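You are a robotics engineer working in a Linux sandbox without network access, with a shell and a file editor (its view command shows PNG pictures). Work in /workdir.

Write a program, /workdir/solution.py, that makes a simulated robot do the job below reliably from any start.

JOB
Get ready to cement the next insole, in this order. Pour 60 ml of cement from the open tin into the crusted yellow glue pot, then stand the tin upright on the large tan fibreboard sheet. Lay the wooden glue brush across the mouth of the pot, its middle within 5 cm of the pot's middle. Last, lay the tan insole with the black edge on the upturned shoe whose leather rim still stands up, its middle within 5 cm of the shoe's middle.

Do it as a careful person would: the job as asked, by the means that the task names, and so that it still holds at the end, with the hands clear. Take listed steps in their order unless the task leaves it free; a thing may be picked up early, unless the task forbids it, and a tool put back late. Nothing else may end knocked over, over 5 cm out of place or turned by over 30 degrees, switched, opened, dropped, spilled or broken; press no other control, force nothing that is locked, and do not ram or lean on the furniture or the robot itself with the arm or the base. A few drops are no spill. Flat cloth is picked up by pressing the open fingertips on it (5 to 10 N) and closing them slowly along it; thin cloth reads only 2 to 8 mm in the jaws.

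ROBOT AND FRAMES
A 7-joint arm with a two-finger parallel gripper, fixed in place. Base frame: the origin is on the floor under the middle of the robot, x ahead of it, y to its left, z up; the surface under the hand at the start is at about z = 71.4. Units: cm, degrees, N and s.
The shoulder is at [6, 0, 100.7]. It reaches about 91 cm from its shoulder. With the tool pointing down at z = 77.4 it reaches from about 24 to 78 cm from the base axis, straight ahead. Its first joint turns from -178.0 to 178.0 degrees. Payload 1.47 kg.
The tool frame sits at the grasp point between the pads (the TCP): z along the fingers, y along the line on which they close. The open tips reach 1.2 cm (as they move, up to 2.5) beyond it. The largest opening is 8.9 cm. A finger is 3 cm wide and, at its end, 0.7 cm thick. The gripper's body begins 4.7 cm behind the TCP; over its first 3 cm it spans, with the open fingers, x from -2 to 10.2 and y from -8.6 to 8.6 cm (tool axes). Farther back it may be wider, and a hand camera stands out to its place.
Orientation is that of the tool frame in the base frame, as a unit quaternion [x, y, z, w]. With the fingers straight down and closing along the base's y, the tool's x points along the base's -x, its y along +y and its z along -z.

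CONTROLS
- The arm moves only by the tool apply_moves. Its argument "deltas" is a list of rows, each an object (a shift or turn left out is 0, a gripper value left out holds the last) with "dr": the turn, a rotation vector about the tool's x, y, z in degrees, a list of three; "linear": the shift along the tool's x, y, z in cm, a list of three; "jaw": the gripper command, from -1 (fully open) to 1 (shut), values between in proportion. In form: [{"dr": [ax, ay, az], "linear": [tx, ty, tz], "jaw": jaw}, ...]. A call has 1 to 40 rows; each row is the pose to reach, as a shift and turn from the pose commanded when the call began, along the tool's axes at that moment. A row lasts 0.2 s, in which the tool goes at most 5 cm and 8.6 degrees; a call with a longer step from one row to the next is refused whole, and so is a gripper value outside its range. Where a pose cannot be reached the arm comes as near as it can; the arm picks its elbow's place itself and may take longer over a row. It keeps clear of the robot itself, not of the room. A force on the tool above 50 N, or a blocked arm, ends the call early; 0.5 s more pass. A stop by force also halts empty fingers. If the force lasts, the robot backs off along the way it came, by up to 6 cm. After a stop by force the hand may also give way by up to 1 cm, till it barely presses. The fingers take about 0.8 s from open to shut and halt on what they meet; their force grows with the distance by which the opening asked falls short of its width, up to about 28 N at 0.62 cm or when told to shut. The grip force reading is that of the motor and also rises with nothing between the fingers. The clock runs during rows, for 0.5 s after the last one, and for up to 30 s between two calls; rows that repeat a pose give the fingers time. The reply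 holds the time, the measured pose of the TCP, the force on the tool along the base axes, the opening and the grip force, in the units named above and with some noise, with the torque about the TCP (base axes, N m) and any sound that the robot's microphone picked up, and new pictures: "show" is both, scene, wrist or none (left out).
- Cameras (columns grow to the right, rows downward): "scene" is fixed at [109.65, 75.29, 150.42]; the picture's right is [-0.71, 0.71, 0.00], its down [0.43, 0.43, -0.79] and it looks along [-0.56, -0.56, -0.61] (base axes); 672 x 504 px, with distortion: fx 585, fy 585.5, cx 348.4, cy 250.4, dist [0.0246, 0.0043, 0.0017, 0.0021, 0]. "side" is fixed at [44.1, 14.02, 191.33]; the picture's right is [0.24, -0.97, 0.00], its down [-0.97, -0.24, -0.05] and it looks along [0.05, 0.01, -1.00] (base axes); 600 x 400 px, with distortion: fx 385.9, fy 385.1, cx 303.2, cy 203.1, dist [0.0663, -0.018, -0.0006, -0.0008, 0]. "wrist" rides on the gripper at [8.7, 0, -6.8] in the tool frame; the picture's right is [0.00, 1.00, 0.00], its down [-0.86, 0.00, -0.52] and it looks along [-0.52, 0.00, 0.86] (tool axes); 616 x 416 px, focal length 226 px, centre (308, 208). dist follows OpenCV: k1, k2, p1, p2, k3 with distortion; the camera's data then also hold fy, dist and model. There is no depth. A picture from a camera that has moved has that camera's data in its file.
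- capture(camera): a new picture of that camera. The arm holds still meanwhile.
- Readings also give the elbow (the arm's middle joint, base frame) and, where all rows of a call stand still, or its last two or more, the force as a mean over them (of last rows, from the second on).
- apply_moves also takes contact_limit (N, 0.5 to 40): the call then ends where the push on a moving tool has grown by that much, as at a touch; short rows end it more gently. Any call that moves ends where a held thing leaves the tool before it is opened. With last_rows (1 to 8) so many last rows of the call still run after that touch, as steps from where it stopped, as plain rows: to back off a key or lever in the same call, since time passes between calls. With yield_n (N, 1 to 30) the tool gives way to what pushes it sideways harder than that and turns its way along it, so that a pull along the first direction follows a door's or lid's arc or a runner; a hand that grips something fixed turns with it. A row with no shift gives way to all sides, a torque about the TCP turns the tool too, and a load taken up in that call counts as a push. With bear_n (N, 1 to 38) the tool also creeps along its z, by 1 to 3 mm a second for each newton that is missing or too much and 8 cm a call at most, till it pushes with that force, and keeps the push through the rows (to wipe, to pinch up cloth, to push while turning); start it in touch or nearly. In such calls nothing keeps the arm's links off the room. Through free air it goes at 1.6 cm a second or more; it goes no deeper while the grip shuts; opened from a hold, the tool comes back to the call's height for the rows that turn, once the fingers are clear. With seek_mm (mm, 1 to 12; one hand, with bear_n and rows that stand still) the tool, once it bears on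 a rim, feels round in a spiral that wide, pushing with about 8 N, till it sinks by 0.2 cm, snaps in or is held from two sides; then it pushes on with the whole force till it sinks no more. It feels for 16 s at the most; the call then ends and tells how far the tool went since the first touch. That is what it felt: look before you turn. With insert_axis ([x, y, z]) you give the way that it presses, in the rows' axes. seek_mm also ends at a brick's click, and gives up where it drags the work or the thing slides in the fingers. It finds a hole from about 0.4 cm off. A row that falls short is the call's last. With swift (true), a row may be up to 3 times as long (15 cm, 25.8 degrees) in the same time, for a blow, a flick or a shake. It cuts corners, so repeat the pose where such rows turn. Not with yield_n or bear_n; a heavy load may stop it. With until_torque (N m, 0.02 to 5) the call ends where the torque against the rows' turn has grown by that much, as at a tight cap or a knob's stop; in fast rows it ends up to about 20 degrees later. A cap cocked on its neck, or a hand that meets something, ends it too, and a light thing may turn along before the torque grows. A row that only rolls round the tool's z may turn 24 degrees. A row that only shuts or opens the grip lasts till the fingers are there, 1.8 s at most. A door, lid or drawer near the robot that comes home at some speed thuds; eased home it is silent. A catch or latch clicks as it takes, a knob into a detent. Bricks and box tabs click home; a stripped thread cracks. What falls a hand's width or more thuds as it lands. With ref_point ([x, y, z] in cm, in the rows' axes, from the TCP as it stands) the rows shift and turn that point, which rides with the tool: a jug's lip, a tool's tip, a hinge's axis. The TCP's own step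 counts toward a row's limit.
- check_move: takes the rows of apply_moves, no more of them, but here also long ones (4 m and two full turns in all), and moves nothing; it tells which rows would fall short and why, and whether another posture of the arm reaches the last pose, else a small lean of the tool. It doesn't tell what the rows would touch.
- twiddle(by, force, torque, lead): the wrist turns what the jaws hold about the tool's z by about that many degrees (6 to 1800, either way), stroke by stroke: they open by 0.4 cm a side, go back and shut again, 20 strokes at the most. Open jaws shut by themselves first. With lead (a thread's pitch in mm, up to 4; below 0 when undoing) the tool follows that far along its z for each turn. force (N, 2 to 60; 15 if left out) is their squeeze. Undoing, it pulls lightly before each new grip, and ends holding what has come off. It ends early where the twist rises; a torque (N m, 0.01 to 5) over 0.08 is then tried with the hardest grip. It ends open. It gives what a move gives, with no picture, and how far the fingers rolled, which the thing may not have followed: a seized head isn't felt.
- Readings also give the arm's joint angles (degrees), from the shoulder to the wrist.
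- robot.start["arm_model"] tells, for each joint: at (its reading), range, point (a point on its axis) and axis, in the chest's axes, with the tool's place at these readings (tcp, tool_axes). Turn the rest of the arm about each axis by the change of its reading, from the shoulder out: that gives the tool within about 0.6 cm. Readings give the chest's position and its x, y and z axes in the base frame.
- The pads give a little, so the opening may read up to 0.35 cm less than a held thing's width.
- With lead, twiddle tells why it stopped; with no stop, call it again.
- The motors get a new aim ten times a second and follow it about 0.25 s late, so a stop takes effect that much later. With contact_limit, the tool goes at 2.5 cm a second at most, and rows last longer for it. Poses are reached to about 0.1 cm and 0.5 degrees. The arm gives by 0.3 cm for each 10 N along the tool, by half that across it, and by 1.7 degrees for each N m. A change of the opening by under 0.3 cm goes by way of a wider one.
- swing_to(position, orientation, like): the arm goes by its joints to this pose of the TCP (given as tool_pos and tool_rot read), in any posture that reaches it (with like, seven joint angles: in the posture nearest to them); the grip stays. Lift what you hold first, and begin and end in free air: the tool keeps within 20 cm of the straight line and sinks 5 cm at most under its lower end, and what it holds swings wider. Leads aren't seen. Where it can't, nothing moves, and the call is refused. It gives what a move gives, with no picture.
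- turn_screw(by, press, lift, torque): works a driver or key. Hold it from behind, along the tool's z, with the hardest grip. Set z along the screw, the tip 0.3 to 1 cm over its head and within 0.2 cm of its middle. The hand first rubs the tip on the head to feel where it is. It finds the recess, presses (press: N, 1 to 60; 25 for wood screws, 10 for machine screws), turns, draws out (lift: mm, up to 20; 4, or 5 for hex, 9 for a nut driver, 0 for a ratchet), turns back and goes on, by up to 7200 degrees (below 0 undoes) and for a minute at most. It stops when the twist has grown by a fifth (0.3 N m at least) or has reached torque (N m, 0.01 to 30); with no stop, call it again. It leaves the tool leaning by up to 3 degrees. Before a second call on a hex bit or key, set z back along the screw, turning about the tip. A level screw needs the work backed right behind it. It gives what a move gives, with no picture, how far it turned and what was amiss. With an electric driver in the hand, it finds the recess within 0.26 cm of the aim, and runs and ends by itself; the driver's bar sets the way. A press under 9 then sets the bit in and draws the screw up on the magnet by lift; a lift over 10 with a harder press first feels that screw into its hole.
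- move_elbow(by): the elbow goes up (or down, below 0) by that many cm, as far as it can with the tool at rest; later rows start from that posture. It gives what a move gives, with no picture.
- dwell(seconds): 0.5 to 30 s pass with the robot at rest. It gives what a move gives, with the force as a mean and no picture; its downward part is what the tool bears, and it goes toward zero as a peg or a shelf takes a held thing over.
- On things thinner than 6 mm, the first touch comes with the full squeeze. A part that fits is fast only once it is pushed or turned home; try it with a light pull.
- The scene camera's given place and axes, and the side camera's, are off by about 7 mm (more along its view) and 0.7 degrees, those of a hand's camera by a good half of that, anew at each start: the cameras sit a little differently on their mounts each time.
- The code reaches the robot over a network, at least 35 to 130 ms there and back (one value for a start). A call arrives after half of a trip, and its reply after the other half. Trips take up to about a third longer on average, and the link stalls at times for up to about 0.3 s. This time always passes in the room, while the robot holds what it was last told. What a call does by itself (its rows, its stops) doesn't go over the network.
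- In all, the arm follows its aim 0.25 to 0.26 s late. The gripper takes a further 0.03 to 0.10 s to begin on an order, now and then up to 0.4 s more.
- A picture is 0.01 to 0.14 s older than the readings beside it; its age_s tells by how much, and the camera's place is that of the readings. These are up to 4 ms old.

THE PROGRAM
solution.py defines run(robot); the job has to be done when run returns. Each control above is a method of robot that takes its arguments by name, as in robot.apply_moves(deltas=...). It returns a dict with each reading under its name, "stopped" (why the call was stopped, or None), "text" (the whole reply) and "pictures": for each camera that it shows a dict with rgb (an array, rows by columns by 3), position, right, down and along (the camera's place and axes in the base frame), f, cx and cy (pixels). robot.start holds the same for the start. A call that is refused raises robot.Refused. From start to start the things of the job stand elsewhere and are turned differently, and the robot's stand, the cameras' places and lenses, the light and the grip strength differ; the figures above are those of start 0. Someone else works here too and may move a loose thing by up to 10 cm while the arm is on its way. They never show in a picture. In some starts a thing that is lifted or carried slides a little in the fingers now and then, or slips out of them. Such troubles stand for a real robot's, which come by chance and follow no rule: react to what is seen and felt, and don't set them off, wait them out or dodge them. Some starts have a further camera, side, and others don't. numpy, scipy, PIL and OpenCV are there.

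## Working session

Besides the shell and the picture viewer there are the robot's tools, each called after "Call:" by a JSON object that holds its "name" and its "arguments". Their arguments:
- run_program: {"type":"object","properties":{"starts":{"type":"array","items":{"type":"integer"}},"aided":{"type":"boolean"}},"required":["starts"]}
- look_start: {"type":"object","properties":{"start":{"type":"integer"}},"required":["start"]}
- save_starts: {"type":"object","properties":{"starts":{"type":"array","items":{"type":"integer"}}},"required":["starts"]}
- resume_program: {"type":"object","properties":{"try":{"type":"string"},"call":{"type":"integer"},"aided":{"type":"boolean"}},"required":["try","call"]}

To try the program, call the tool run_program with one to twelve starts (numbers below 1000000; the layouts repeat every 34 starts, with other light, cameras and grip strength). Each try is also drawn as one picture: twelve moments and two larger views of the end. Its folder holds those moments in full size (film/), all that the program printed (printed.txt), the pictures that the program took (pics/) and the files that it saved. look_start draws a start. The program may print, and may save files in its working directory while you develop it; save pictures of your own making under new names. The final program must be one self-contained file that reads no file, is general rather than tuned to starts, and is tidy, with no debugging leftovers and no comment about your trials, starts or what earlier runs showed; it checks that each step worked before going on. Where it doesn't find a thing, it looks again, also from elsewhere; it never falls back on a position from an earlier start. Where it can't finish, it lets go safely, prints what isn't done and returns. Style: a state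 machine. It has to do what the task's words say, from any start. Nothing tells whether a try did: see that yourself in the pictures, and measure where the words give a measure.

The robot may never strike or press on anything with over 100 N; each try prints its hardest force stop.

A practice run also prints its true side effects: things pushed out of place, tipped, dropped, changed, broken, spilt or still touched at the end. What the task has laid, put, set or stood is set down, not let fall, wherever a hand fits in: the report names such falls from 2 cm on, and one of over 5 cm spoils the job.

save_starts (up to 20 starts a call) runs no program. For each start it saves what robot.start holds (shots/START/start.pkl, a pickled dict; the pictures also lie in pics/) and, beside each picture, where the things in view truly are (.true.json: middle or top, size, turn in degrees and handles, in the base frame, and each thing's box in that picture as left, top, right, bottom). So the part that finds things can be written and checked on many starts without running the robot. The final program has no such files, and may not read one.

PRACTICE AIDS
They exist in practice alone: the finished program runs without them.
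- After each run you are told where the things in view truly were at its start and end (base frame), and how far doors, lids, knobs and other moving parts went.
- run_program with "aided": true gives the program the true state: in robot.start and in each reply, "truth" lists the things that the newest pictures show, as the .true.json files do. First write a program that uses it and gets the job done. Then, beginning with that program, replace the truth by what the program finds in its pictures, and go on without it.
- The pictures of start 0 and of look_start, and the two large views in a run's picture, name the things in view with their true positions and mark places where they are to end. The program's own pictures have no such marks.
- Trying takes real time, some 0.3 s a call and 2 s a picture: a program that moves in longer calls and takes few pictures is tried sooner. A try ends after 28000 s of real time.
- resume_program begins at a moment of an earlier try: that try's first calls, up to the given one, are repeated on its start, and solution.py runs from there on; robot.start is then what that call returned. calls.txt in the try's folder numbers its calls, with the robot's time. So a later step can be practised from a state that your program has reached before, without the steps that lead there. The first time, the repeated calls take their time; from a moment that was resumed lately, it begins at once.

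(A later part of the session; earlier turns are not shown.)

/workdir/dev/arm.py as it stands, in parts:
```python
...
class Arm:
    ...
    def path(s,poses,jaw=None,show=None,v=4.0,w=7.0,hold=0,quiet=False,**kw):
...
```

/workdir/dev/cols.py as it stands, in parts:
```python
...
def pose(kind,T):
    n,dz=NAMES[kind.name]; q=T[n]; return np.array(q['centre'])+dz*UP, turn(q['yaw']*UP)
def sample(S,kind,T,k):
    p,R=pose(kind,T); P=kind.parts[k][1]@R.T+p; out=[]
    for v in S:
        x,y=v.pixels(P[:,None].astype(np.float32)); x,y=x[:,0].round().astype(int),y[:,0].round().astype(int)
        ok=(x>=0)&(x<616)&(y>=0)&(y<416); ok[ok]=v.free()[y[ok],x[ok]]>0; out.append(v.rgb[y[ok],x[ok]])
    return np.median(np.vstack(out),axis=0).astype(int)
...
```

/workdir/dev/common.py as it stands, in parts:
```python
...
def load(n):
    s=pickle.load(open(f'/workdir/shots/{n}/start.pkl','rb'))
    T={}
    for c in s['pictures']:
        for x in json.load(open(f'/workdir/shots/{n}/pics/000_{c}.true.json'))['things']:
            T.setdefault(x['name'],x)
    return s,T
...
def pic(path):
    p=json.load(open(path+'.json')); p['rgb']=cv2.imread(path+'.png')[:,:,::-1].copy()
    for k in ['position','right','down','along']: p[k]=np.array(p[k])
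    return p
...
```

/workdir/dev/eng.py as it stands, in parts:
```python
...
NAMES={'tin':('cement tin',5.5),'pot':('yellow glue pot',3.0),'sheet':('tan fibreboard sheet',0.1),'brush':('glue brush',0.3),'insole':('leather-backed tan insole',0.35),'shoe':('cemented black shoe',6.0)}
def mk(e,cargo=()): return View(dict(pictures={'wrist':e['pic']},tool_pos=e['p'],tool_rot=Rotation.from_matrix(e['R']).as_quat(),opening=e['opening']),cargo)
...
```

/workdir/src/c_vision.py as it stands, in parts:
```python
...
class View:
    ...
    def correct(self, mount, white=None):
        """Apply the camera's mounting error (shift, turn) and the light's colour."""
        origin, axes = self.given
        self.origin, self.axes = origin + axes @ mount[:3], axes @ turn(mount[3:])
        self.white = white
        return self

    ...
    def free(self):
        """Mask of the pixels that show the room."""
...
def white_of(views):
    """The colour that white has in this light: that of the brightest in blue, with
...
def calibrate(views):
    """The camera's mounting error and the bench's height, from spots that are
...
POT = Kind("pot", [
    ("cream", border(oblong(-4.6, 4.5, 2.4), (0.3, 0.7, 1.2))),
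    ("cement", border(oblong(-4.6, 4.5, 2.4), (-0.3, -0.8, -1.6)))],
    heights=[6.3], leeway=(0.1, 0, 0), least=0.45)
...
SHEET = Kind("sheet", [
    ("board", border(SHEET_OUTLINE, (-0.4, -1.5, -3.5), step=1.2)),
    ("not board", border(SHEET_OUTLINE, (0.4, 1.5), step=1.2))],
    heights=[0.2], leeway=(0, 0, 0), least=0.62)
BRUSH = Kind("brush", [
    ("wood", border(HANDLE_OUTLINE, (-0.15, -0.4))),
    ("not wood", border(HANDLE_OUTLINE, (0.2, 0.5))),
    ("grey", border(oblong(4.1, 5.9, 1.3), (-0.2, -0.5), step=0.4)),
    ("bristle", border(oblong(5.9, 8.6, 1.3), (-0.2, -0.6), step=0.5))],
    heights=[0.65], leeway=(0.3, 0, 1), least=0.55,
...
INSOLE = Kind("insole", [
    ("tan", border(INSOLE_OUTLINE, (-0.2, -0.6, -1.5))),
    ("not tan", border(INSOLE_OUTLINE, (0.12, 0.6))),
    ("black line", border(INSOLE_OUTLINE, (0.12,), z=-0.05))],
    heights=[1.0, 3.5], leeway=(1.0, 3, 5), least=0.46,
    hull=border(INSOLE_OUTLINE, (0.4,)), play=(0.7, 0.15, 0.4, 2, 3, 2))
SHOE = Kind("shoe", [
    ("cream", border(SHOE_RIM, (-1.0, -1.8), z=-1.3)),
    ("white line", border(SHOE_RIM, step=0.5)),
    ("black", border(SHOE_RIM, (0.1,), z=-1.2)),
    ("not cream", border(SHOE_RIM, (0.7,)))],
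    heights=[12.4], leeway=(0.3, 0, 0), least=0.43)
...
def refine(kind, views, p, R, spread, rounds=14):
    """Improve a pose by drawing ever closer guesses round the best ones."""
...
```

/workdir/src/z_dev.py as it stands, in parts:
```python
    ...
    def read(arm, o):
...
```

View /workdir/out/s3089.png

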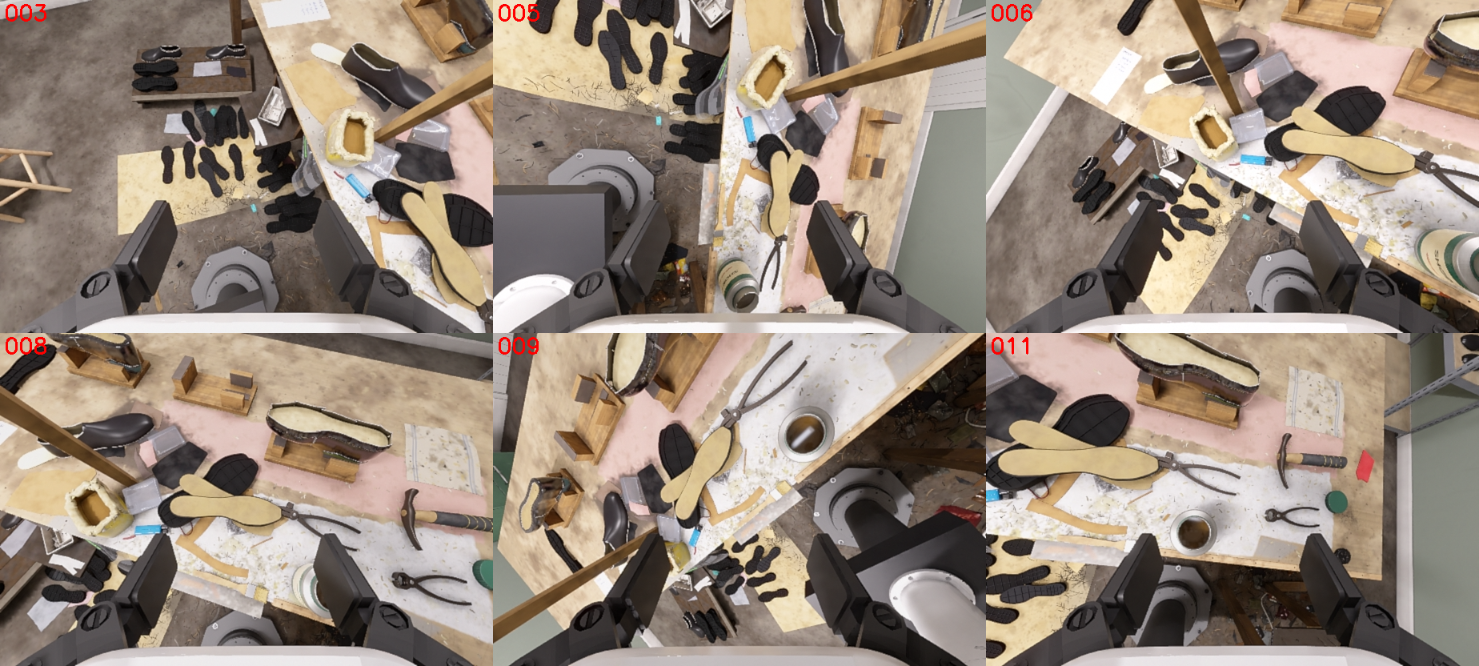

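```bash
cd /workdir && cat mk.sh; for f in common logs margins surv partcols expo2; do echo "#### $f"; cat dev/$f.py; done; ls runs | cut -c1-3 | uniq -c | tr '\n' ' '; ls runs/*/log.pkl | wc -l; nproc; ls shots | wc -l
```

```text
#!/bin/sh
cd /workdir; cat src/a_head.py src/b_arm.py src/c_vision.py src/d_job.py > solution.py
[ "$1" = dev ] && cat src/z_dev.py >> solution.py
python3 -c "exec(open('solution.py').read())" && wc -l solution.py
#### common
import pickle, json, numpy as np, os, glob
def load(n):
    s=pickle.load(open(f'/workdir/shots/{n}/start.pkl','rb'))
    T={}
    for c in s['pictures']:
        for x in json.load(open(f'/workdir/shots/{n}/pics/000_{c}.true.json'))['things']:
            T.setdefault(x['name'],x)
    return s,T
import cv2
def ray(p,uv):
    uv=np.asarray(uv,float).reshape(-1,1,2)
    K=np.array([[p['f'],0,p['cx']],[0,p.get('fy',p['f']),p['cy']],[0,0,1]])
    n=cv2.undistortPoints(uv,K,np.array(p.get('dist',[0,0,0,0,0]),float)).reshape(-1,2)
    return n[:,:1]*np.array(p['right'])+n[:,1:]*np.array(p['down'])+np.array(p['along'])
def onz(p,uv,z):
    d=ray(p,uv); o=np.array(p['position']); return o+d*((z-o[2])/d[:,2:])
def proj(p,X):
    X=np.asarray(X,float).reshape(-1,3)-np.array(p['position'])
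    c=np.stack([X@np.array(p['right']),X@np.array(p['down']),X@np.array(p['along'])],1)
    x,y=c[:,0]/c[:,2],c[:,1]/c[:,2]
    k1,k2,p1,p2,k3=p.get('dist',[0]*5); r=x*x+y*y; g=1+k1*r+k2*r*r+k3*r**3
    xd=x*g+2*p1*x*y+p2*(r+2*x*x); yd=y*g+p1*(r+2*y*y)+2*p2*x*y
    return np.stack([p['f']*xd+p['cx'],p.get('fy',p['f'])*yd+p['cy']],1)
def pic(path):
    p=json.load(open(path+'.json')); p['rgb']=cv2.imread(path+'.png')[:,:,::-1].copy()
    for k in ['position','right','down','along']: p[k]=np.array(p[k])
    return p
def tri(ps,uvs):
    A=np.zeros((3,3)); b=np.zeros(3)
    for p,uv in zip(ps,uvs):
        d=ray(p,uv)[0]; d/=np.linalg.norm(d); M=np.eye(3)-np.outer(d,d); A+=M; b+=M@np.array(p['position'])
    return np.linalg.solve(A,b)
def save(path,rgb,scale=1):
    if scale!=1: rgb=cv2.resize(rgb,None,fx=scale,fy=scale,interpolation=cv2.INTER_CUBIC if scale>1 else cv2.INTER_AREA)
    cv2.imwrite(path,rgb[:,:,::-1] if rgb.ndim==3 else rgb)
def grid(ims,cols):
    h=max(i.shape[0] for i in ims); w=max(i.shape[1] for i in ims)
    rows=(len(ims)+cols-1)//cols
    out=np.zeros((rows*h,cols*w,3),np.uint8)
    for k,i in enumerate(ims):
        if i.ndim==2: i=np.dstack([i]*3)
        out[k//cols*h:k//cols*h+i.shape[0],k%cols*w:k%cols*w+i.shape[1]]=i
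    return out
def ortho(p,x0,x1,y0,y1,z,res):
    xs=np.arange(x0,x1,res); ys=np.arange(y0,y1,res)
    X,Y=np.meshgrid(xs,ys,indexing='ij')
    Z=z(X,Y) if callable(z) else np.full_like(X,z)
    uv=proj(p,np.stack([X,Y,Z],-1)).reshape(len(xs),len(ys),2).astype(np.float32)
    return cv2.remap(p['rgb'],uv[...,0],uv[...,1],cv2.INTER_CUBIC)
def ticks(im,x0,y0,res,step=2):
    im=im.copy()
    for i in range(0,im.shape[0],int(round(step/res))):
        for j in range(0,im.shape[1],int(round(step/res))): cv2.circle(im,(j,i),1,(0,120,255),-1)
        cv2.putText(im,'%g'%round(x0+i*res,1),(0,i+4),0,0.35,(255,0,0),1)
    for j in range(0,im.shape[1],int(round(step/res))): cv2.putText(im,'%g'%round(y0+j*res,1),(j-8,im.shape[0]-3),0,0.35,(255,0,0),1)
    return im
#### logs
import pickle,cv2,numpy as np
def getlog(d):
    L=pickle.load(open(f'/workdir/runs/{d}/log.pkl','rb'))
    for e in L:
        p=e['pic']; p['rgb']=cv2.imdecode(p.pop('png'),1)
        for k in ['position','right','down','along']: p[k]=np.array(p[k])
        e['T']={t['name']:t for t in e['truth'] or []}
    return L
def sheet(es,cols,path,scale=1):
    from common import grid,save
    ims=[]
    for e in es:
        im=e['pic']['rgb'].copy(); cv2.putText(im,e['label'],(5,18),0,0.6,(255,0,0),2); ims.append(im)
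    save(path,grid(ims,cols),scale)
#### margins
import glob,re,sys,collections,numpy as np
D=collections.defaultdict(list)
for f in sorted(sum([glob.glob(f'/workdir/runs/{r}_start*/log.txt') for r in sys.argv[1:]],[])):
    label=None
    for l in open(f):
        m=re.match(r'\s*\d+ #\d+ (\S*) ',l)
        if m: label=m.group(1)
        m=re.match(r'\s+(search|refine) (\w+) fit ([\d.]+)(?: err \[(.*?)\] yaw (-?\d+))?',l)
        if m:
            e=np.hypot(*[float(x) for x in m.group(4).split(',')][:2]) if m.group(4) else 0
            D[(label,m.group(1),m.group(2))].append((float(m.group(3)),e,f.split('/')[-2]))
for k,v in sorted(D.items()):
    a=np.array([x[:2] for x in v]); i=a[:,0].argmin(); j=a[:,1].argmax()
    print('%-42s %-6s %-7s n=%3d fit min %.2f (%s) med %.2f  err med %.1f max %.1f (%s)'%(*k,len(v),a[i,0],v[i][2][9:],np.median(a[:,0]),np.median(a[:,1]),a[j,1],v[j][2][9:]))
#### surv
exec(open('/workdir/dev/eng.py').read())
import glob
from multiprocessing import Pool
cv2.setNumThreads(1)
def K(parts): return Kind('tin',parts,[11.0],(0.3,1,1),0.33,round_=True)
P=dict(TIN.parts)
TIN2=K([('edge',P['white line']),('green',P['green']),('grey',P['grey']),('dim',P['dim'])])
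KINDS=eval(sys.argv[1])
def one(d):
    W=[e for e in getlog(d) if e['label'].endswith('survey')][:7]; S=[mk(e) for e in W]
    T={}
    for e in W: T.update(e['T'])
    m,b=calibrate(S); w=white_of(S); S=[v.correct(m,w) for v in S]; out=[]
    sh=np.array([6,0,100.]); mid=np.mean([azimuth(v.origin-sh) for v in S])
    for kind in KINDS:
        n=NAMES[kind.name][0]
        if n not in T: out.append(kind.name+' --'); continue
        c=np.array(T[n]['centre'])
        pl=grid(sh,92,[b+h for h in kind.heights]); pl=pl[(apart(pl.T,sh)>25)&(np.abs(wrap(azimuth((pl-sh).T)-mid))<90)]
        t=search(kind,S,pl); f=search(kind,S,pl[apart(pl.T,c)>8])
        ye=0 if kind.round else wrap(t.yaw-T[n]['yaw'],180 if kind is POT else 360)
        out.append('%s %.2f/%.2f%s'%(kind.name,t.fit,f.fit,'' if apart(t.p,c)<1 and abs(ye)<8 else ' BAD(%.1f,%.0f)'%(apart(t.p,c),ye)))
    return d+' '+' | '.join(out)
ds=[os.path.basename(d) for r in sys.argv[2:] for d in sorted(glob.glob('/workdir/runs/%s*'%r))]
with Pool(int(os.environ.get('J',4))) as p:
    for s in p.imap(one,ds): print(s,flush=True)
#### partcols
__name__='x'
exec(open('/workdir/dev/cols.py').read())
from collections import defaultdict
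res=defaultdict(list)
def add(name,kind,views,p,R):
    t=refine(kind,views,p,R,kind.spread/3,rounds=5)
    for layer,P in kind.parts:
        vals=[];fits=[]
        for v in views:
            Rr=facing(v,t.p[None],t.R[None])[0] if kind.round else t.R
            x,y=v.pixels((P@Rr.T+t.p)[:,None].astype(np.float32)); x,y=x[:,0].round().astype(int),y[:,0].round().astype(int)
            ok=(x>=0)&(x<616)&(y>=0)&(y<416); ok[ok]=v.free()[y[ok],x[ok]]>0
            vals.append(cv2.GaussianBlur(v.rgb,(0,0),.6)[y[ok],x[ok]]); fits.append(v.layer(layer)[y[ok],x[ok]])
        vals=np.vstack(vals)
        if len(vals)<3: continue
        tt=np.log((vals+8.)/(views[0].white+8)); m=np.median(np.c_[tt[:,0]-tt[:,1],tt[:,1]-tt[:,2],tt[:,1]],0)
        res[kind.name,layer,name].append([*m,np.nanmean(np.concatenate(fits))])
for d in [os.path.basename(d) for r in sys.argv[1:] for d in sorted(glob.glob('/workdir/runs/%s*'%r))]:
    W,S,m,b,w=setup(d); T0=[e for e in W if e['label'].endswith('survey')][6]['TT']
    for kind in (TIN,POT,SHEET,BRUSH,INSOLE,SHOE): add('survey',kind,S,*pose(kind,T0))
    for e in W:
        l=e['label']; v=mk(e,e['cargo']).correct(m,w); T=e['TT']; K={'tin':TIN,'brush':BRUSH,'insole':INSOLE}
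        if 'find' in l or 'check_lies' in l or 'recover' in l: continue
        k=None
        if l.startswith('take_') and 'approach' in l: n,k='far',K[l.split('/')[0][5:]]
        elif l.startswith('take_') and not len(e['cargo']): n,k='near',K[l.split('/')[0][5:]]
        elif 'approach' in l: n,k='far',{'pour':POT,'stand_tin':SHEET,'lay_brush':POT,'lay_insole':SHOE}[l.split('/')[0]]
        if k: add(n,k,[v],*pose(k,T))
        if len(e['cargo']) and e['opening']>0.3:
            kind=TIN if e['opening']<1.3 else BRUSH if e['opening']<3 else INSOLE; H=e['cargo'][0]
            A=np.linalg.lstsq(np.c_[kind.hull,np.ones(len(kind.hull))],H,rcond=None)[0]; x,y=A[0],A[1]; Rh=np.c_[x,y,np.cross(x,y)]; ph=A[3]
            add('hold' if e['R'][2,2]<-.8 else 'tilted',kind,[mk(e).correct(m,w)],e['p']+e['R']@ph,e['R']@Rh)
np.set_printoptions(precision=3,suppress=True)
for k,a in sorted(res.items()):
    a=np.array(a); c=COLOURS.get(k[1].replace('not ',''))
    print('%-7s %-10s %-7s'%k,'u %6.3f±%.3f v %6.3f±%.3f b %5.2f±%.2f fit %.2f min %.2f'%(*np.c_[a.mean(0),a.std(0)].ravel()[:7],a[:,3].min()), c if c and k[2]=='far' and 'not' not in k[1] else '') if c else 0
#### expo2
__name__='x'
exec(open('/workdir/dev/cols.py').read())
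for n in (122,247,125,146,141):
    c=pickle.load(open(f'/tmp/sv/{n}.pkl','rb')); S=[mk(e).correct(c['mount']) for e in c['W']]
    print(n)
    for v in S:
        out=[]
        for kind,k in ((POT,0),(SHEET,0),(INSOLE,0),(SHOE,0)):
            try:
                with np.errstate(all='ignore'): s=sample([v],kind,c['T'],k)
                out.append('%3d,%3d,%3d'%tuple(s) if s[0]>0 else ' '*11)
            except Exception as e: out.append(' '*11)
        lin=(v.rgb/255.)**2.2
        print('  ',' | '.join(out),' mean %.0f lin %.3f palm'%(v.rgb.mean(),lin.mean()),np.median(v.rgb[398:412,230:380].reshape(-1,3),axis=0),'clip %.2f'%(v.rgb.max(2)>=250).mean())
      1 003       1 004       1 005       1 006       1 007       1 008       1 009       1 010       1 011       2 012       3 013      10 014       3 015      12 016       3 017       1 018       2 019       8 020      12 021       4 022       5 023      11 024       8 025       4 026       1 027      10 028      12 029       8 030      12 031      12 032 103
2
40
```

```bash
cd /workdir && for f in eng cols cache cache2; do echo "#### $f"; cat dev/$f.py; done; ls /tmp/sv 2>/dev/null | wc -l; cat runs/032_start3089/pics/003_wrist.json; ls runs/032_start3089; du -sh runs
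```

```text
#### eng
import sys; sys.path.insert(0,'/workdir/dev')
import time,os
from logs import getlog
from common import save,grid as tile
for f in ('a_head','b_arm','c_vision'): exec(compile(open(f'/workdir/src/{f}.py').read(),f,'exec'))
RUNS=['014_start%d'%i for i in (1,2,4,5,6,7,12,13)]+['013_start%d'%i for i in (0,3,9)]
NAMES={'tin':('cement tin',5.5),'pot':('yellow glue pot',3.0),'sheet':('tan fibreboard sheet',0.1),'brush':('glue brush',0.3),'insole':('leather-backed tan insole',0.35),'shoe':('cemented black shoe',6.0)}
def mk(e,cargo=()): return View(dict(pictures={'wrist':e['pic']},tool_pos=e['p'],tool_rot=Rotation.from_matrix(e['R']).as_quat(),opening=e['opening']),cargo)
def setup(d):
    W=[e for e in getlog(d) if e['cam']=='wrist']; S=[mk(e) for e in W if e['label'].endswith('survey')][:7]
    f=f'/workdir/runs/{d}/cal2.npy'
    if not os.path.exists(f): m,b=calibrate(S); np.save(f,np.r_[m,b])
    x=np.load(f); w=white_of(S); T={}
    for e in W:
        T={**T,**e['T']}; e['TT']=T
    return W,[v.correct(x[:6],w) for v in S],x[:6],x[6],w
def err(kind,t,T):
    if kind.name=='post':
        pot=T['yellow glue pot']; Rz=turn((pot['yaw']+120)*UP); z=np.array([[10.],[35.]])
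        L=(np.array([8.9,-1.2,72])+z*np.array([-0.05,-0.007,1]))@Rz.T+at_height(pot['centre'],0)
        return 'fit %.2f '%t.fit+str(np.round(t.p+z*t.R[:,2]-L,1)[:,:2].tolist())
    n,dz=NAMES[kind.name]; q=T[n]; d=t.p-np.array(q['centre'])-dz*t.R[:,2]
    d=d if kind.round else turn(-q['yaw']*UP)@d
    return 'fit %.2f d %5.2f %5.2f %5.2f yaw %4.1f r/p %4.1f %4.1f'%(t.fit,*d,0 if kind.round else wrap(t.yaw-q['yaw'],180 if kind is POT else 360),*Rotation.from_matrix(t.R).as_euler('ZYX',degrees=True)[[2,1]])
def draw(v,kind,t):
    im=v.rgb.copy(); im[v.free()==0]//=np.array([1,3,1],np.uint8); im[v.free()==0,2]=120
    if t is None: return im
    R=t.R
    if kind.round: s=unit(np.cross(R[:,2],v.origin-t.p)); R=np.c_[np.cross(s,R[:,2]),s,R[:,2]]
    for k,(l,P) in enumerate(kind.parts):
        c=(P@R.T+t.p-v.origin)@v.axes; c=c[c[:,2]>1]
        for u in v.focal*c[:,:2]/c[:,2:]+v.centre: cv2.circle(im,tuple(np.round(u).astype(int).tolist()),0,[(255,0,0),(0,255,0),(0,0,255),(255,0,255),(0,255,255)][k],-1)
    return im
#### cols
exec(open('/workdir/dev/eng.py').read())
import glob,pickle
def pose(kind,T):
    n,dz=NAMES[kind.name]; q=T[n]; return np.array(q['centre'])+dz*UP, turn(q['yaw']*UP)
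def sample(S,kind,T,k):
    p,R=pose(kind,T); P=kind.parts[k][1]@R.T+p; out=[]
    for v in S:
        x,y=v.pixels(P[:,None].astype(np.float32)); x,y=x[:,0].round().astype(int),y[:,0].round().astype(int)
        ok=(x>=0)&(x<616)&(y>=0)&(y<416); ok[ok]=v.free()[y[ok],x[ok]]>0; out.append(v.rgb[y[ok],x[ok]])
    return np.median(np.vstack(out),axis=0).astype(int)
if __name__=='__main__':
  rows=[]
  for f in sorted(glob.glob('/tmp/sv/*.pkl')):
    c=pickle.load(open(f,'rb')); S=[mk(e).correct(c['mount']) for e in c['W']]; T=c['T']; w=white_of(S)
    px=np.vstack([v.rgb[v.free()>0][::7] for v in S])
    cs=[sample(S,POT,T,0),sample(S,POT,T,1),sample(S,SHEET,T,0),sample(S,INSOLE,T,0),sample(S,BRUSH,T,0)]
    rows.append((cs[2][1],'%s w%s clip%2.0f%% med%3d '%(f[8:-4],w.astype(int),100*(px.max(1)>=250).mean(),np.median(px[:,1]))+' '.join('%3d,%3d,%3d |'%tuple(x) for x in cs)))
  print('rim cement sheet insole wood')
  for _,r in sorted(rows): print(r)
#### cache
import sys; sys.path.insert(0,'/workdir/dev')
from common import *; from logs import *; import ba
def cal(d):
    f=f'/workdir/runs/{d}/cal.npy'; L=getlog(d); W=[e for e in L if e['cam']=='wrist']
    if not os.path.exists(f):
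        x,X=ba.calibrate([e['pic'] for e in W if e['label'] in('survey','start')]); np.save(f,x)
    x=np.load(f)
    for e in W: e['raw']=e['pic']; e['pic']=ba.fixed(e['pic'],x)
    return W
def own(e,t,x0,x1,y0,y1,z,res,tilt=0):
    from scipy.spatial.transform import Rotation as R
    xs=np.arange(x0,x1,res); ys=np.arange(y1,y0,-res); X,Y=np.meshgrid(xs,ys)
    M=R.from_euler('ZY',[t['yaw'],tilt],degrees=True).as_matrix()
    P=np.stack([X,Y,np.full_like(X,z)],-1)@M.T+t['centre']
    uv=proj(e['pic'],P).reshape(*X.shape,2).astype(np.float32)
    im=cv2.remap(e['pic']['rgb'],uv[...,0],uv[...,1],cv2.INTER_CUBIC)
    for x in range(int(np.ceil(x0)),int(x1)+1):
        for y in range(int(np.ceil(y0)),int(y1)+1):
            cv2.circle(im,(int(round((x-x0)/res)),int(round((y1-y)/res))),2 if x%5==0 and y%5==0 else 1,(255,0,0) if x==0 or y==0 else (0,100,255),-1)
    return im
#### cache2
# caches survey views + truth + calibration of every logged run
exec(open('/workdir/dev/eng.py').read())
import glob,pickle
os.makedirs('/tmp/sv',exist_ok=True); seen=set()
for d in sorted(glob.glob('/workdir/runs/0[12]*_start*')+glob.glob('/workdir/runs/0[3-9]*_start*'),reverse=True):
    d=os.path.basename(d); n=d.split('start')[1]
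    if int(d[:3])<16 or n in seen or not os.path.exists(f'/workdir/runs/{d}/log.pkl'): continue
    L=getlog(d); W=[e for e in L if e['label'].endswith('survey')][:7]
    if len(W)<7 or not any(e['T'] for e in W): continue
    seen.add(n)
    if os.path.exists(f'/tmp/sv/{n}.pkl'): continue
    T={}
    for e in W: T.update(e['T'])
    m,b=calibrate([mk(e) for e in W])
    pickle.dump(dict(d=d,W=W,T=T,mount=m,bench=b),open(f'/tmp/sv/{n}.pkl','wb'))
print(len(seen))
41
{"position": [18.14, 39.61, 117.07], "right": [0.9542, -0.2991, 0.0025], "down": [-0.2896, -0.9258, -0.2431], "along": [0.075, 0.2313, -0.97], "f": 225.9, "cx": 308.0, "cy": 208.0, "age_s": 0.045}calls.txt
film
film.png
pics
printed.txt
solution.py
3.6G	runs
```

```bash
cd /workdir && cat > dev/cache3.py <<'E'
# caches the survey views of runs that kept only pictures; truth comes from another run of the same layout
exec(open('/workdir/dev/eng.py').read())
import glob,pickle,json
from common import pic
cv2.setNumThreads(1)
CAM=np.array([[0,1,0],[-0.857,0,-0.515],[-0.515,0,0.857]]).T
def entry(f,opening=8.87):
    p=pic(f[:-4]); A=np.c_[p['right'],p['down'],p['along']]; u,_,v=np.linalg.svd(A@CAM.T); R=u@v
    return dict(pic=p,p=p['position']-R@[8.7,0,-6.8],R=R,opening=opening,label='survey',cargo=[])
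def one(d):
    n=d.split('start')[1]
    if os.path.exists(f'/tmp/sv/{n}.pkl'): return
    W=[entry(f) for f in sorted(glob.glob(d+'/pics/*_wrist.png'))[1:8]]
    m,b=calibrate([mk(e) for e in W])
    T={k:v for k,v in LAY.get(int(n)%34,{}).items() if k!='cement tin'}
    pickle.dump(dict(d=os.path.basename(d),W=W,T=T,mount=m,bench=b),open(f'/tmp/sv/{n}.pkl','wb'))
    return n,np.round(m,2),round(b,2),len(T)
if __name__=='__main__':
    LAY={}
    for f in glob.glob('/workdir/shots/*/pics/*.true.json'):
        for t in json.load(open(f))['things']: LAY.setdefault(int(f.split('/')[3])%34,{}).setdefault(t['name'],t)
    for f in glob.glob('/tmp/sv/*.pkl'):
        c=pickle.load(open(f,'rb'))
        for k,t in c['T'].items(): LAY.setdefault(int(f[8:-4])%34,{}).setdefault(k,t)
    print({l:[k for k,(n,_) in NAMES.items() if n not in LAY.get(l,{})] for l in range(34) if any(n not in LAY.get(l,{}) for n,_ in NAMES.values())})
    from multiprocessing import Pool
    with Pool(2) as p:
        r=[x for x in p.map(one,[d for r in ('029','031','032') for d in sorted(glob.glob(f'/workdir/runs/{r}_start*'))]) if x]
    print(len(r),[x for x in r if x[0]=='3089'],min(x[2] for x in r),max(x[2] for x in r))
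E
time python3 dev/cache3.py; ls /tmp/sv | wc -l
```

```text
{}
36 [('3089', array([ 0.05,  0.25, -0.09,  0.11,  0.41, -0.13]), np.float64(72.22), 31)] 71.75 72.25
77
real	1m11.806s
user	2m5.532s
sys	0m4.734s
```

```bash
cd /workdir && cat > dev/sat.py <<'E'
__name__='x'
exec(open('/workdir/dev/cols.py').read())
rows=[]
def tone(c,w): t=np.log((c+8.)/(w+8)); return t[0]-t[1],t[1]-t[2],t[1]
for f in sorted(glob.glob('/tmp/sv/*.pkl')):
    c=pickle.load(open(f,'rb')); S=[mk(e).correct(c['mount']) for e in c['W']]; T=c['T']; w=white_of(S)
    S=[v.correct(c['mount'],w) for v in S]
    px=np.vstack([v.rgb[v.free()>0][::7] for v in S])
    cs=[sample(S,SHEET,T,0),sample(S,SHEET,T,1),sample(S,INSOLE,T,0),sample(S,POT,T,0),sample(S,POT,T,1)]
    t=refine(SHEET,S,*pose(SHEET,T),SHEET.spread/2,rounds=6)
    rows.append((t.fit,'%4s fit %.2f w%-13s clip%2.0f%% med%3d sheet %3d,%3d,%3d '%(f[8:-4],t.fit,w.astype(int),100*(px.max(1)>=250).mean(),np.median(px[:,1]),*cs[0])+' '.join('%.2f %.2f %5.2f |'%tone(x,w) for x in cs)))
print('sheet, round it, insole, rim, cement')
rows.sort()
for _,r in rows[:22]+rows[30::8]: print(r)
E
python3 dev/sat.py
```

```text
sheet, round it, insole, rim, cement
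3089 fit 0.53 w[222 219 219] clip 1% med150 sheet 229,203,154 0.10 0.26 -0.07 | 0.06 0.14 -0.05 | 0.09 0.27 -0.13 | 0.03 0.13  0.02 | 0.24 0.62 -0.54 |
 146 fit 0.69 w[246 243 245] clip11% med159 sheet 245,218,162 0.10 0.29 -0.11 | 0.07 0.14 -0.10 | 0.09 0.28 -0.18 | 0.03 0.14 -0.02 | 0.22 0.62 -0.56 |
 141 fit 0.74 w[245 248 254] clip18% med155 sheet 254,232,172 0.10 0.31 -0.07 | 0.07 0.15 -0.05 | 0.09 0.28 -0.13 | 0.02 0.14  0.02 | 0.21 0.57 -0.65 |
 213 fit 0.78 w[183 185 186] clip 0% med120 sheet 197,173,127 0.13 0.30 -0.06 | 0.08 0.15 -0.06 | 0.10 0.28 -0.20 | 0.05 0.16  0.03 | 0.21 0.57 -0.60 |
2050 fit 0.79 w[208 210 216] clip 1% med129 sheet 210,186,137 0.13 0.32 -0.12 | 0.07 0.16 -0.09 | 0.10 0.27 -0.20 | 0.05 0.17 -0.02 | 0.23 0.61 -0.70 |
 130 fit 0.79 w[221 220 221] clip 2% med128 sheet 220,191,137 0.13 0.32 -0.14 | 0.08 0.17 -0.10 | 0.10 0.29 -0.20 | 0.05 0.19 -0.05 | 0.29 0.64 -0.80 |
2052 fit 0.81 w[226 226 231] clip 3% med125 sheet 232,203,148 0.13 0.32 -0.10 | 0.09 0.16 -0.09 | 0.11 0.30 -0.20 | 0.05 0.18 -0.03 | 0.24 0.60 -0.64 |
1050 fit 0.81 w[213 208 213] clip 0% med129 sheet 206,175,128 0.14 0.32 -0.17 | 0.08 0.17 -0.15 | 0.10 0.28 -0.21 | 0.05 0.18 -0.08 | 0.26 0.56 -0.87 |
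1029 fit 0.81 w[189 194 202] clip 0% med129 sheet 204,183,136 0.13 0.32 -0.06 | 0.08 0.16 -0.04 | 0.11 0.29 -0.19 | 0.05 0.18  0.05 | 0.25 0.59 -0.59 |
 140 fit 0.81 w[182 178 172] clip 0% med103 sheet 185,153, 98 0.16 0.38 -0.15 | 0.11 0.20 -0.12 | 0.12 0.35 -0.21 | 0.06 0.22 -0.02 | 0.28 0.72 -0.74 |
2056 fit 0.81 w[186 178 171] clip 0% med103 sheet 191,154, 97 0.16 0.39 -0.14 | 0.09 0.20 -0.11 | 0.12 0.35 -0.22 | 0.06 0.23 -0.01 | 0.25 0.67 -0.81 |
 125 fit 0.81 w[225 223 217] clip 2% med137 sheet 231,201,138 0.13 0.33 -0.10 | 0.08 0.17 -0.10 | 0.10 0.29 -0.20 | 0.05 0.17 -0.01 | 0.25 0.62 -0.61 |
 142 fit 0.83 w[188 184 181] clip 0% med101 sheet 188,156,102 0.16 0.38 -0.16 | 0.10 0.19 -0.13 | 0.12 0.34 -0.22 | 0.06 0.22 -0.03 | 0.30 0.71 -0.84 |
 216 fit 0.83 w[204 191 185] clip 0% med105 sheet 201,164,113 0.13 0.32 -0.15 | 0.08 0.16 -0.12 | 0.10 0.28 -0.21 | 0.05 0.18 -0.03 | 0.24 0.60 -0.67 |
 133 fit 0.83 w[201 201 206] clip 0% med121 sheet 194,170,123 0.13 0.33 -0.16 | 0.08 0.16 -0.13 | 0.10 0.29 -0.20 | 0.05 0.18 -0.05 | 0.24 0.61 -0.71 |
 205 fit 0.83 w[190 193 201] clip 0% med120 sheet 191,168,125 0.14 0.32 -0.14 | 0.08 0.16 -0.13 | 0.11 0.28 -0.21 | 0.05 0.18 -0.03 | 0.23 0.58 -0.70 |
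 132 fit 0.83 w[184 186 194] clip 0% med110 sheet 186,163,119 0.14 0.33 -0.13 | 0.08 0.18 -0.11 | 0.10 0.31 -0.20 | 0.05 0.20 -0.02 | 0.28 0.67 -0.90 |
2068 fit 0.84 w[195 188 183] clip 0% med104 sheet 206,169,111 0.15 0.37 -0.10 | 0.08 0.19 -0.08 | 0.11 0.33 -0.22 | 0.06 0.22 -0.01 | 0.26 0.65 -0.73 |
 127 fit 0.84 w[223 228 230] clip 3% med134 sheet 216,192,135 0.13 0.34 -0.17 | 0.08 0.18 -0.15 | 0.11 0.30 -0.21 | 0.05 0.19 -0.05 | 0.26 0.62 -0.75 |
 267 fit 0.84 w[208 201 198] clip 0% med122 sheet 202,168,114 0.15 0.35 -0.18 | 0.09 0.17 -0.16 | 0.11 0.31 -0.22 | 0.06 0.20 -0.08 | 0.29 0.71 -0.95 |
3074 fit 0.84 w[211 202 207] clip 0% med119 sheet 206,169,119 0.15 0.35 -0.17 | 0.10 0.18 -0.15 | 0.11 0.33 -0.23 | 0.06 0.22 -0.06 | 0.28 0.59 -0.91 |
3086 fit 0.84 w[211 212 214] clip 1% med128 sheet 217,189,136 0.14 0.32 -0.11 | 0.08 0.17 -0.08 | 0.10 0.30 -0.18 | 0.05 0.18  0.02 | 0.27 0.61 -0.67 |
2059 fit 0.86 w[181 189 193] clip 0% med108 sheet 184,165,120 0.15 0.32 -0.13 | 0.09 0.16 -0.12 | 0.10 0.28 -0.22 | 0.05 0.19 -0.02 | 0.24 0.62 -0.77 |
 121 fit 0.87 w[204 201 205] clip 0% med116 sheet 201,171,123 0.14 0.33 -0.16 | 0.10 0.16 -0.15 | 0.11 0.30 -0.21 | 0.05 0.19 -0.05 | 0.26 0.62 -0.72 |
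1023 fit 0.87 w[188 187 188] clip 0% med105 sheet 189,162,113 0.14 0.34 -0.14 | 0.09 0.18 -0.14 | 0.11 0.31 -0.22 | 0.05 0.19 -0.04 | 0.25 0.60 -0.67 |
3065 fit 0.88 w[209 213 215] clip 1% med130 sheet 210,186,131 0.13 0.34 -0.13 | 0.08 0.18 -0.11 | 0.11 0.29 -0.20 | 0.05 0.18 -0.01 | 0.25 0.64 -0.64 |
2073 fit 0.89 w[187 183 186] clip 1% med116 sheet 205,170,117 0.16 0.37 -0.07 | 0.10 0.17 -0.04 | 0.12 0.32 -0.17 | 0.05 0.21  0.04 | 0.28 0.68 -0.68 |
1053 fit 0.89 w[180 185 191] clip 0% med120 sheet 193,172,122 0.14 0.35 -0.07 | 0.09 0.17 -0.06 | 0.10 0.32 -0.18 | 0.05 0.19  0.04 | 0.25 0.62 -0.65 |
```

```bash
cd /workdir && cat > dev/sat2.py <<'E'
__name__='x'
exec(open('/workdir/dev/cols.py').read())
def tone(c,w): t=np.log((c+8.)/(w+8)); return np.stack([t[...,0]-t[...,1],t[...,1]-t[...,2],t[...,1]],-1)
out={}
for f in sorted(glob.glob('/tmp/sv/*.pkl')):
    c=pickle.load(open(f,'rb')); S=[mk(e).correct(c['mount']) for e in c['W']]; T=c['T']; w=white_of(S)
    px=np.vstack([cv2.blur(v.rgb,(3,3))[v.free()>0][::7] for v in S]).astype(float)
    cs={'sheet':sample(S,SHEET,T,0),'round':sample(S,SHEET,T,1),'insole':sample(S,INSOLE,T,0),'rim':sample(S,POT,T,0),'cement':sample(S,POT,T,1),'wood':sample(S,BRUSH,T,0),'bristle':sample(S,BRUSH,T,3),'shoe':sample(S,SHOE,T,0)}
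    out[f[8:-4]]=dict(px=tone(px,w).astype(np.float32),raw=px.astype(np.uint8),w=w,**{k:tone(v,w) for k,v in cs.items()})
pickle.dump(out,open('/tmp/sat.pkl','wb'))
E
python3 dev/sat2.py 2>&1 | tail -3; cat > dev/sat3.py <<'E'
import pickle,numpy as np
D=pickle.load(open('/tmp/sat.pkl','rb')); N=list(D)
keys=['sheet','round','insole','rim','cement','wood','bristle','shoe']
for k in keys:
    a=np.array([D[n][k] for n in N]); print('%-8s'%k,'mean',a.mean(0).round(3),'sd',a.std(0).round(3),'3089',D['3089'][k].round(3))
res=[]
for lo in (-0.2,-0.3,-0.4,-0.6):
  for name,f in (('v',lambda p:p[:,1]),('u+v',lambda p:p[:,0]+p[:,1])):
    for vmin in (-9,0.1):
      for q in (50,70,80,90,95,98):
        x=np.array([np.percentile(f(p[(p[:,2]>lo)&(p[:,1]>vmin)]),q) for p in (D[n]['px'] for n in N)])
        y=np.array([D[n]['sheet'][0]+D[n]['sheet'][1] for n in N]); c=np.polyfit(x,y,1); r=y-np.polyval(c,x)
        res.append((r.std(),'lo %.1f %s vmin %.1f q %d: sd %.4f (of %.4f) max %.3f slope %.2f icpt %.2f x mean %.3f 3089 x %.3f r %.3f'%(lo,name,vmin,q,r.std(),y.std(),abs(r).max(),*c,x.mean(),x[N.index('3089')],r[N.index('3089')])))
for _,r in sorted(res)[:12]: print(r)
E
python3 dev/sat3.py
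```

```text
sheet    mean [ 0.143  0.345 -0.127] sd [0.012 0.022 0.03 ] 3089 [ 0.1    0.264 -0.073]
round    mean [ 0.089  0.172 -0.107] sd [0.01  0.012 0.032] 3089 [ 0.064  0.14  -0.054]
insole   mean [ 0.11   0.309 -0.207] sd [0.007 0.018 0.021] 3089 [ 0.093  0.269 -0.132]
rim      mean [ 0.053  0.195 -0.014] sd [0.007 0.017 0.029] 3089 [0.034 0.134 0.017]
cement   mean [ 0.259  0.637 -0.723] sd [0.02  0.036 0.077] 3089 [ 0.237  0.62  -0.542]
wood     mean [ 0.122  0.25  -0.119] sd [0.013 0.021 0.031] 3089 [ 0.081  0.183 -0.054]
bristle  mean [ 0.116  0.388 -0.199] sd [0.009 0.031 0.048] 3089 [ 0.096  0.333 -0.122]
shoe     mean [ 0.07   0.222 -0.143] sd [0.006 0.016 0.034] 3089 [ 0.059  0.176 -0.107]
lo -0.2 u+v vmin 0.1 q 95: sd 0.0062 (of 0.0326) max 0.017 slope 1.02 icpt -0.01 x mean 0.492 3089 x 0.387 r -0.017
lo -0.2 u+v vmin -9.0 q 98: sd 0.0064 (of 0.0326) max 0.020 slope 1.01 icpt -0.01 x mean 0.494 3089 x 0.391 r -0.020
lo -0.3 u+v vmin 0.1 q 95: sd 0.0089 (of 0.0326) max 0.033 slope 1.12 icpt -0.07 x mean 0.496 3089 x 0.415 r -0.033
lo -0.2 v vmin 0.1 q 95: sd 0.0095 (of 0.0326) max 0.030 slope 1.52 icpt -0.04 x mean 0.350 3089 x 0.288 r -0.030
lo -0.2 u+v vmin 0.1 q 98: sd 0.0096 (of 0.0326) max 0.055 slope 1.09 icpt -0.07 x mean 0.510 3089 x 0.448 r -0.055
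lo -0.2 v vmin -9.0 q 98: sd 0.0098 (of 0.0326) max 0.032 slope 1.49 icpt -0.04 x mean 0.351 3089 x 0.289 r -0.032
lo -0.6 u+v vmin -9.0 q 50: sd 0.0109 (of 0.0326) max 0.039 slope 1.56 icpt 0.13 x mean 0.231 3089 x 0.177 r -0.039
lo -0.3 v vmin 0.1 q 95: sd 0.0112 (of 0.0326) max 0.037 slope 1.56 icpt -0.06 x mean 0.352 3089 x 0.296 r -0.037
lo -0.2 v vmin 0.1 q 98: sd 0.0113 (of 0.0326) max 0.046 slope 1.50 icpt -0.06 x mean 0.361 3089 x 0.309 r -0.046
lo -0.2 u+v vmin 0.1 q 90: sd 0.0119 (of 0.0326) max 0.038 slope 1.17 icpt -0.03 x mean 0.446 3089 x 0.373 r -0.038
lo -0.3 v vmin 0.1 q 90: sd 0.0122 (of 0.0326) max 0.037 slope 1.56 icpt -0.03 x mean 0.333 3089 x 0.277 r -0.037
lo -0.2 v vmin 0.1 q 90: sd 0.0123 (of 0.0326) max 0.040 slope 1.52 icpt -0.02 x mean 0.333 3089 x 0.275 r -0.036
```

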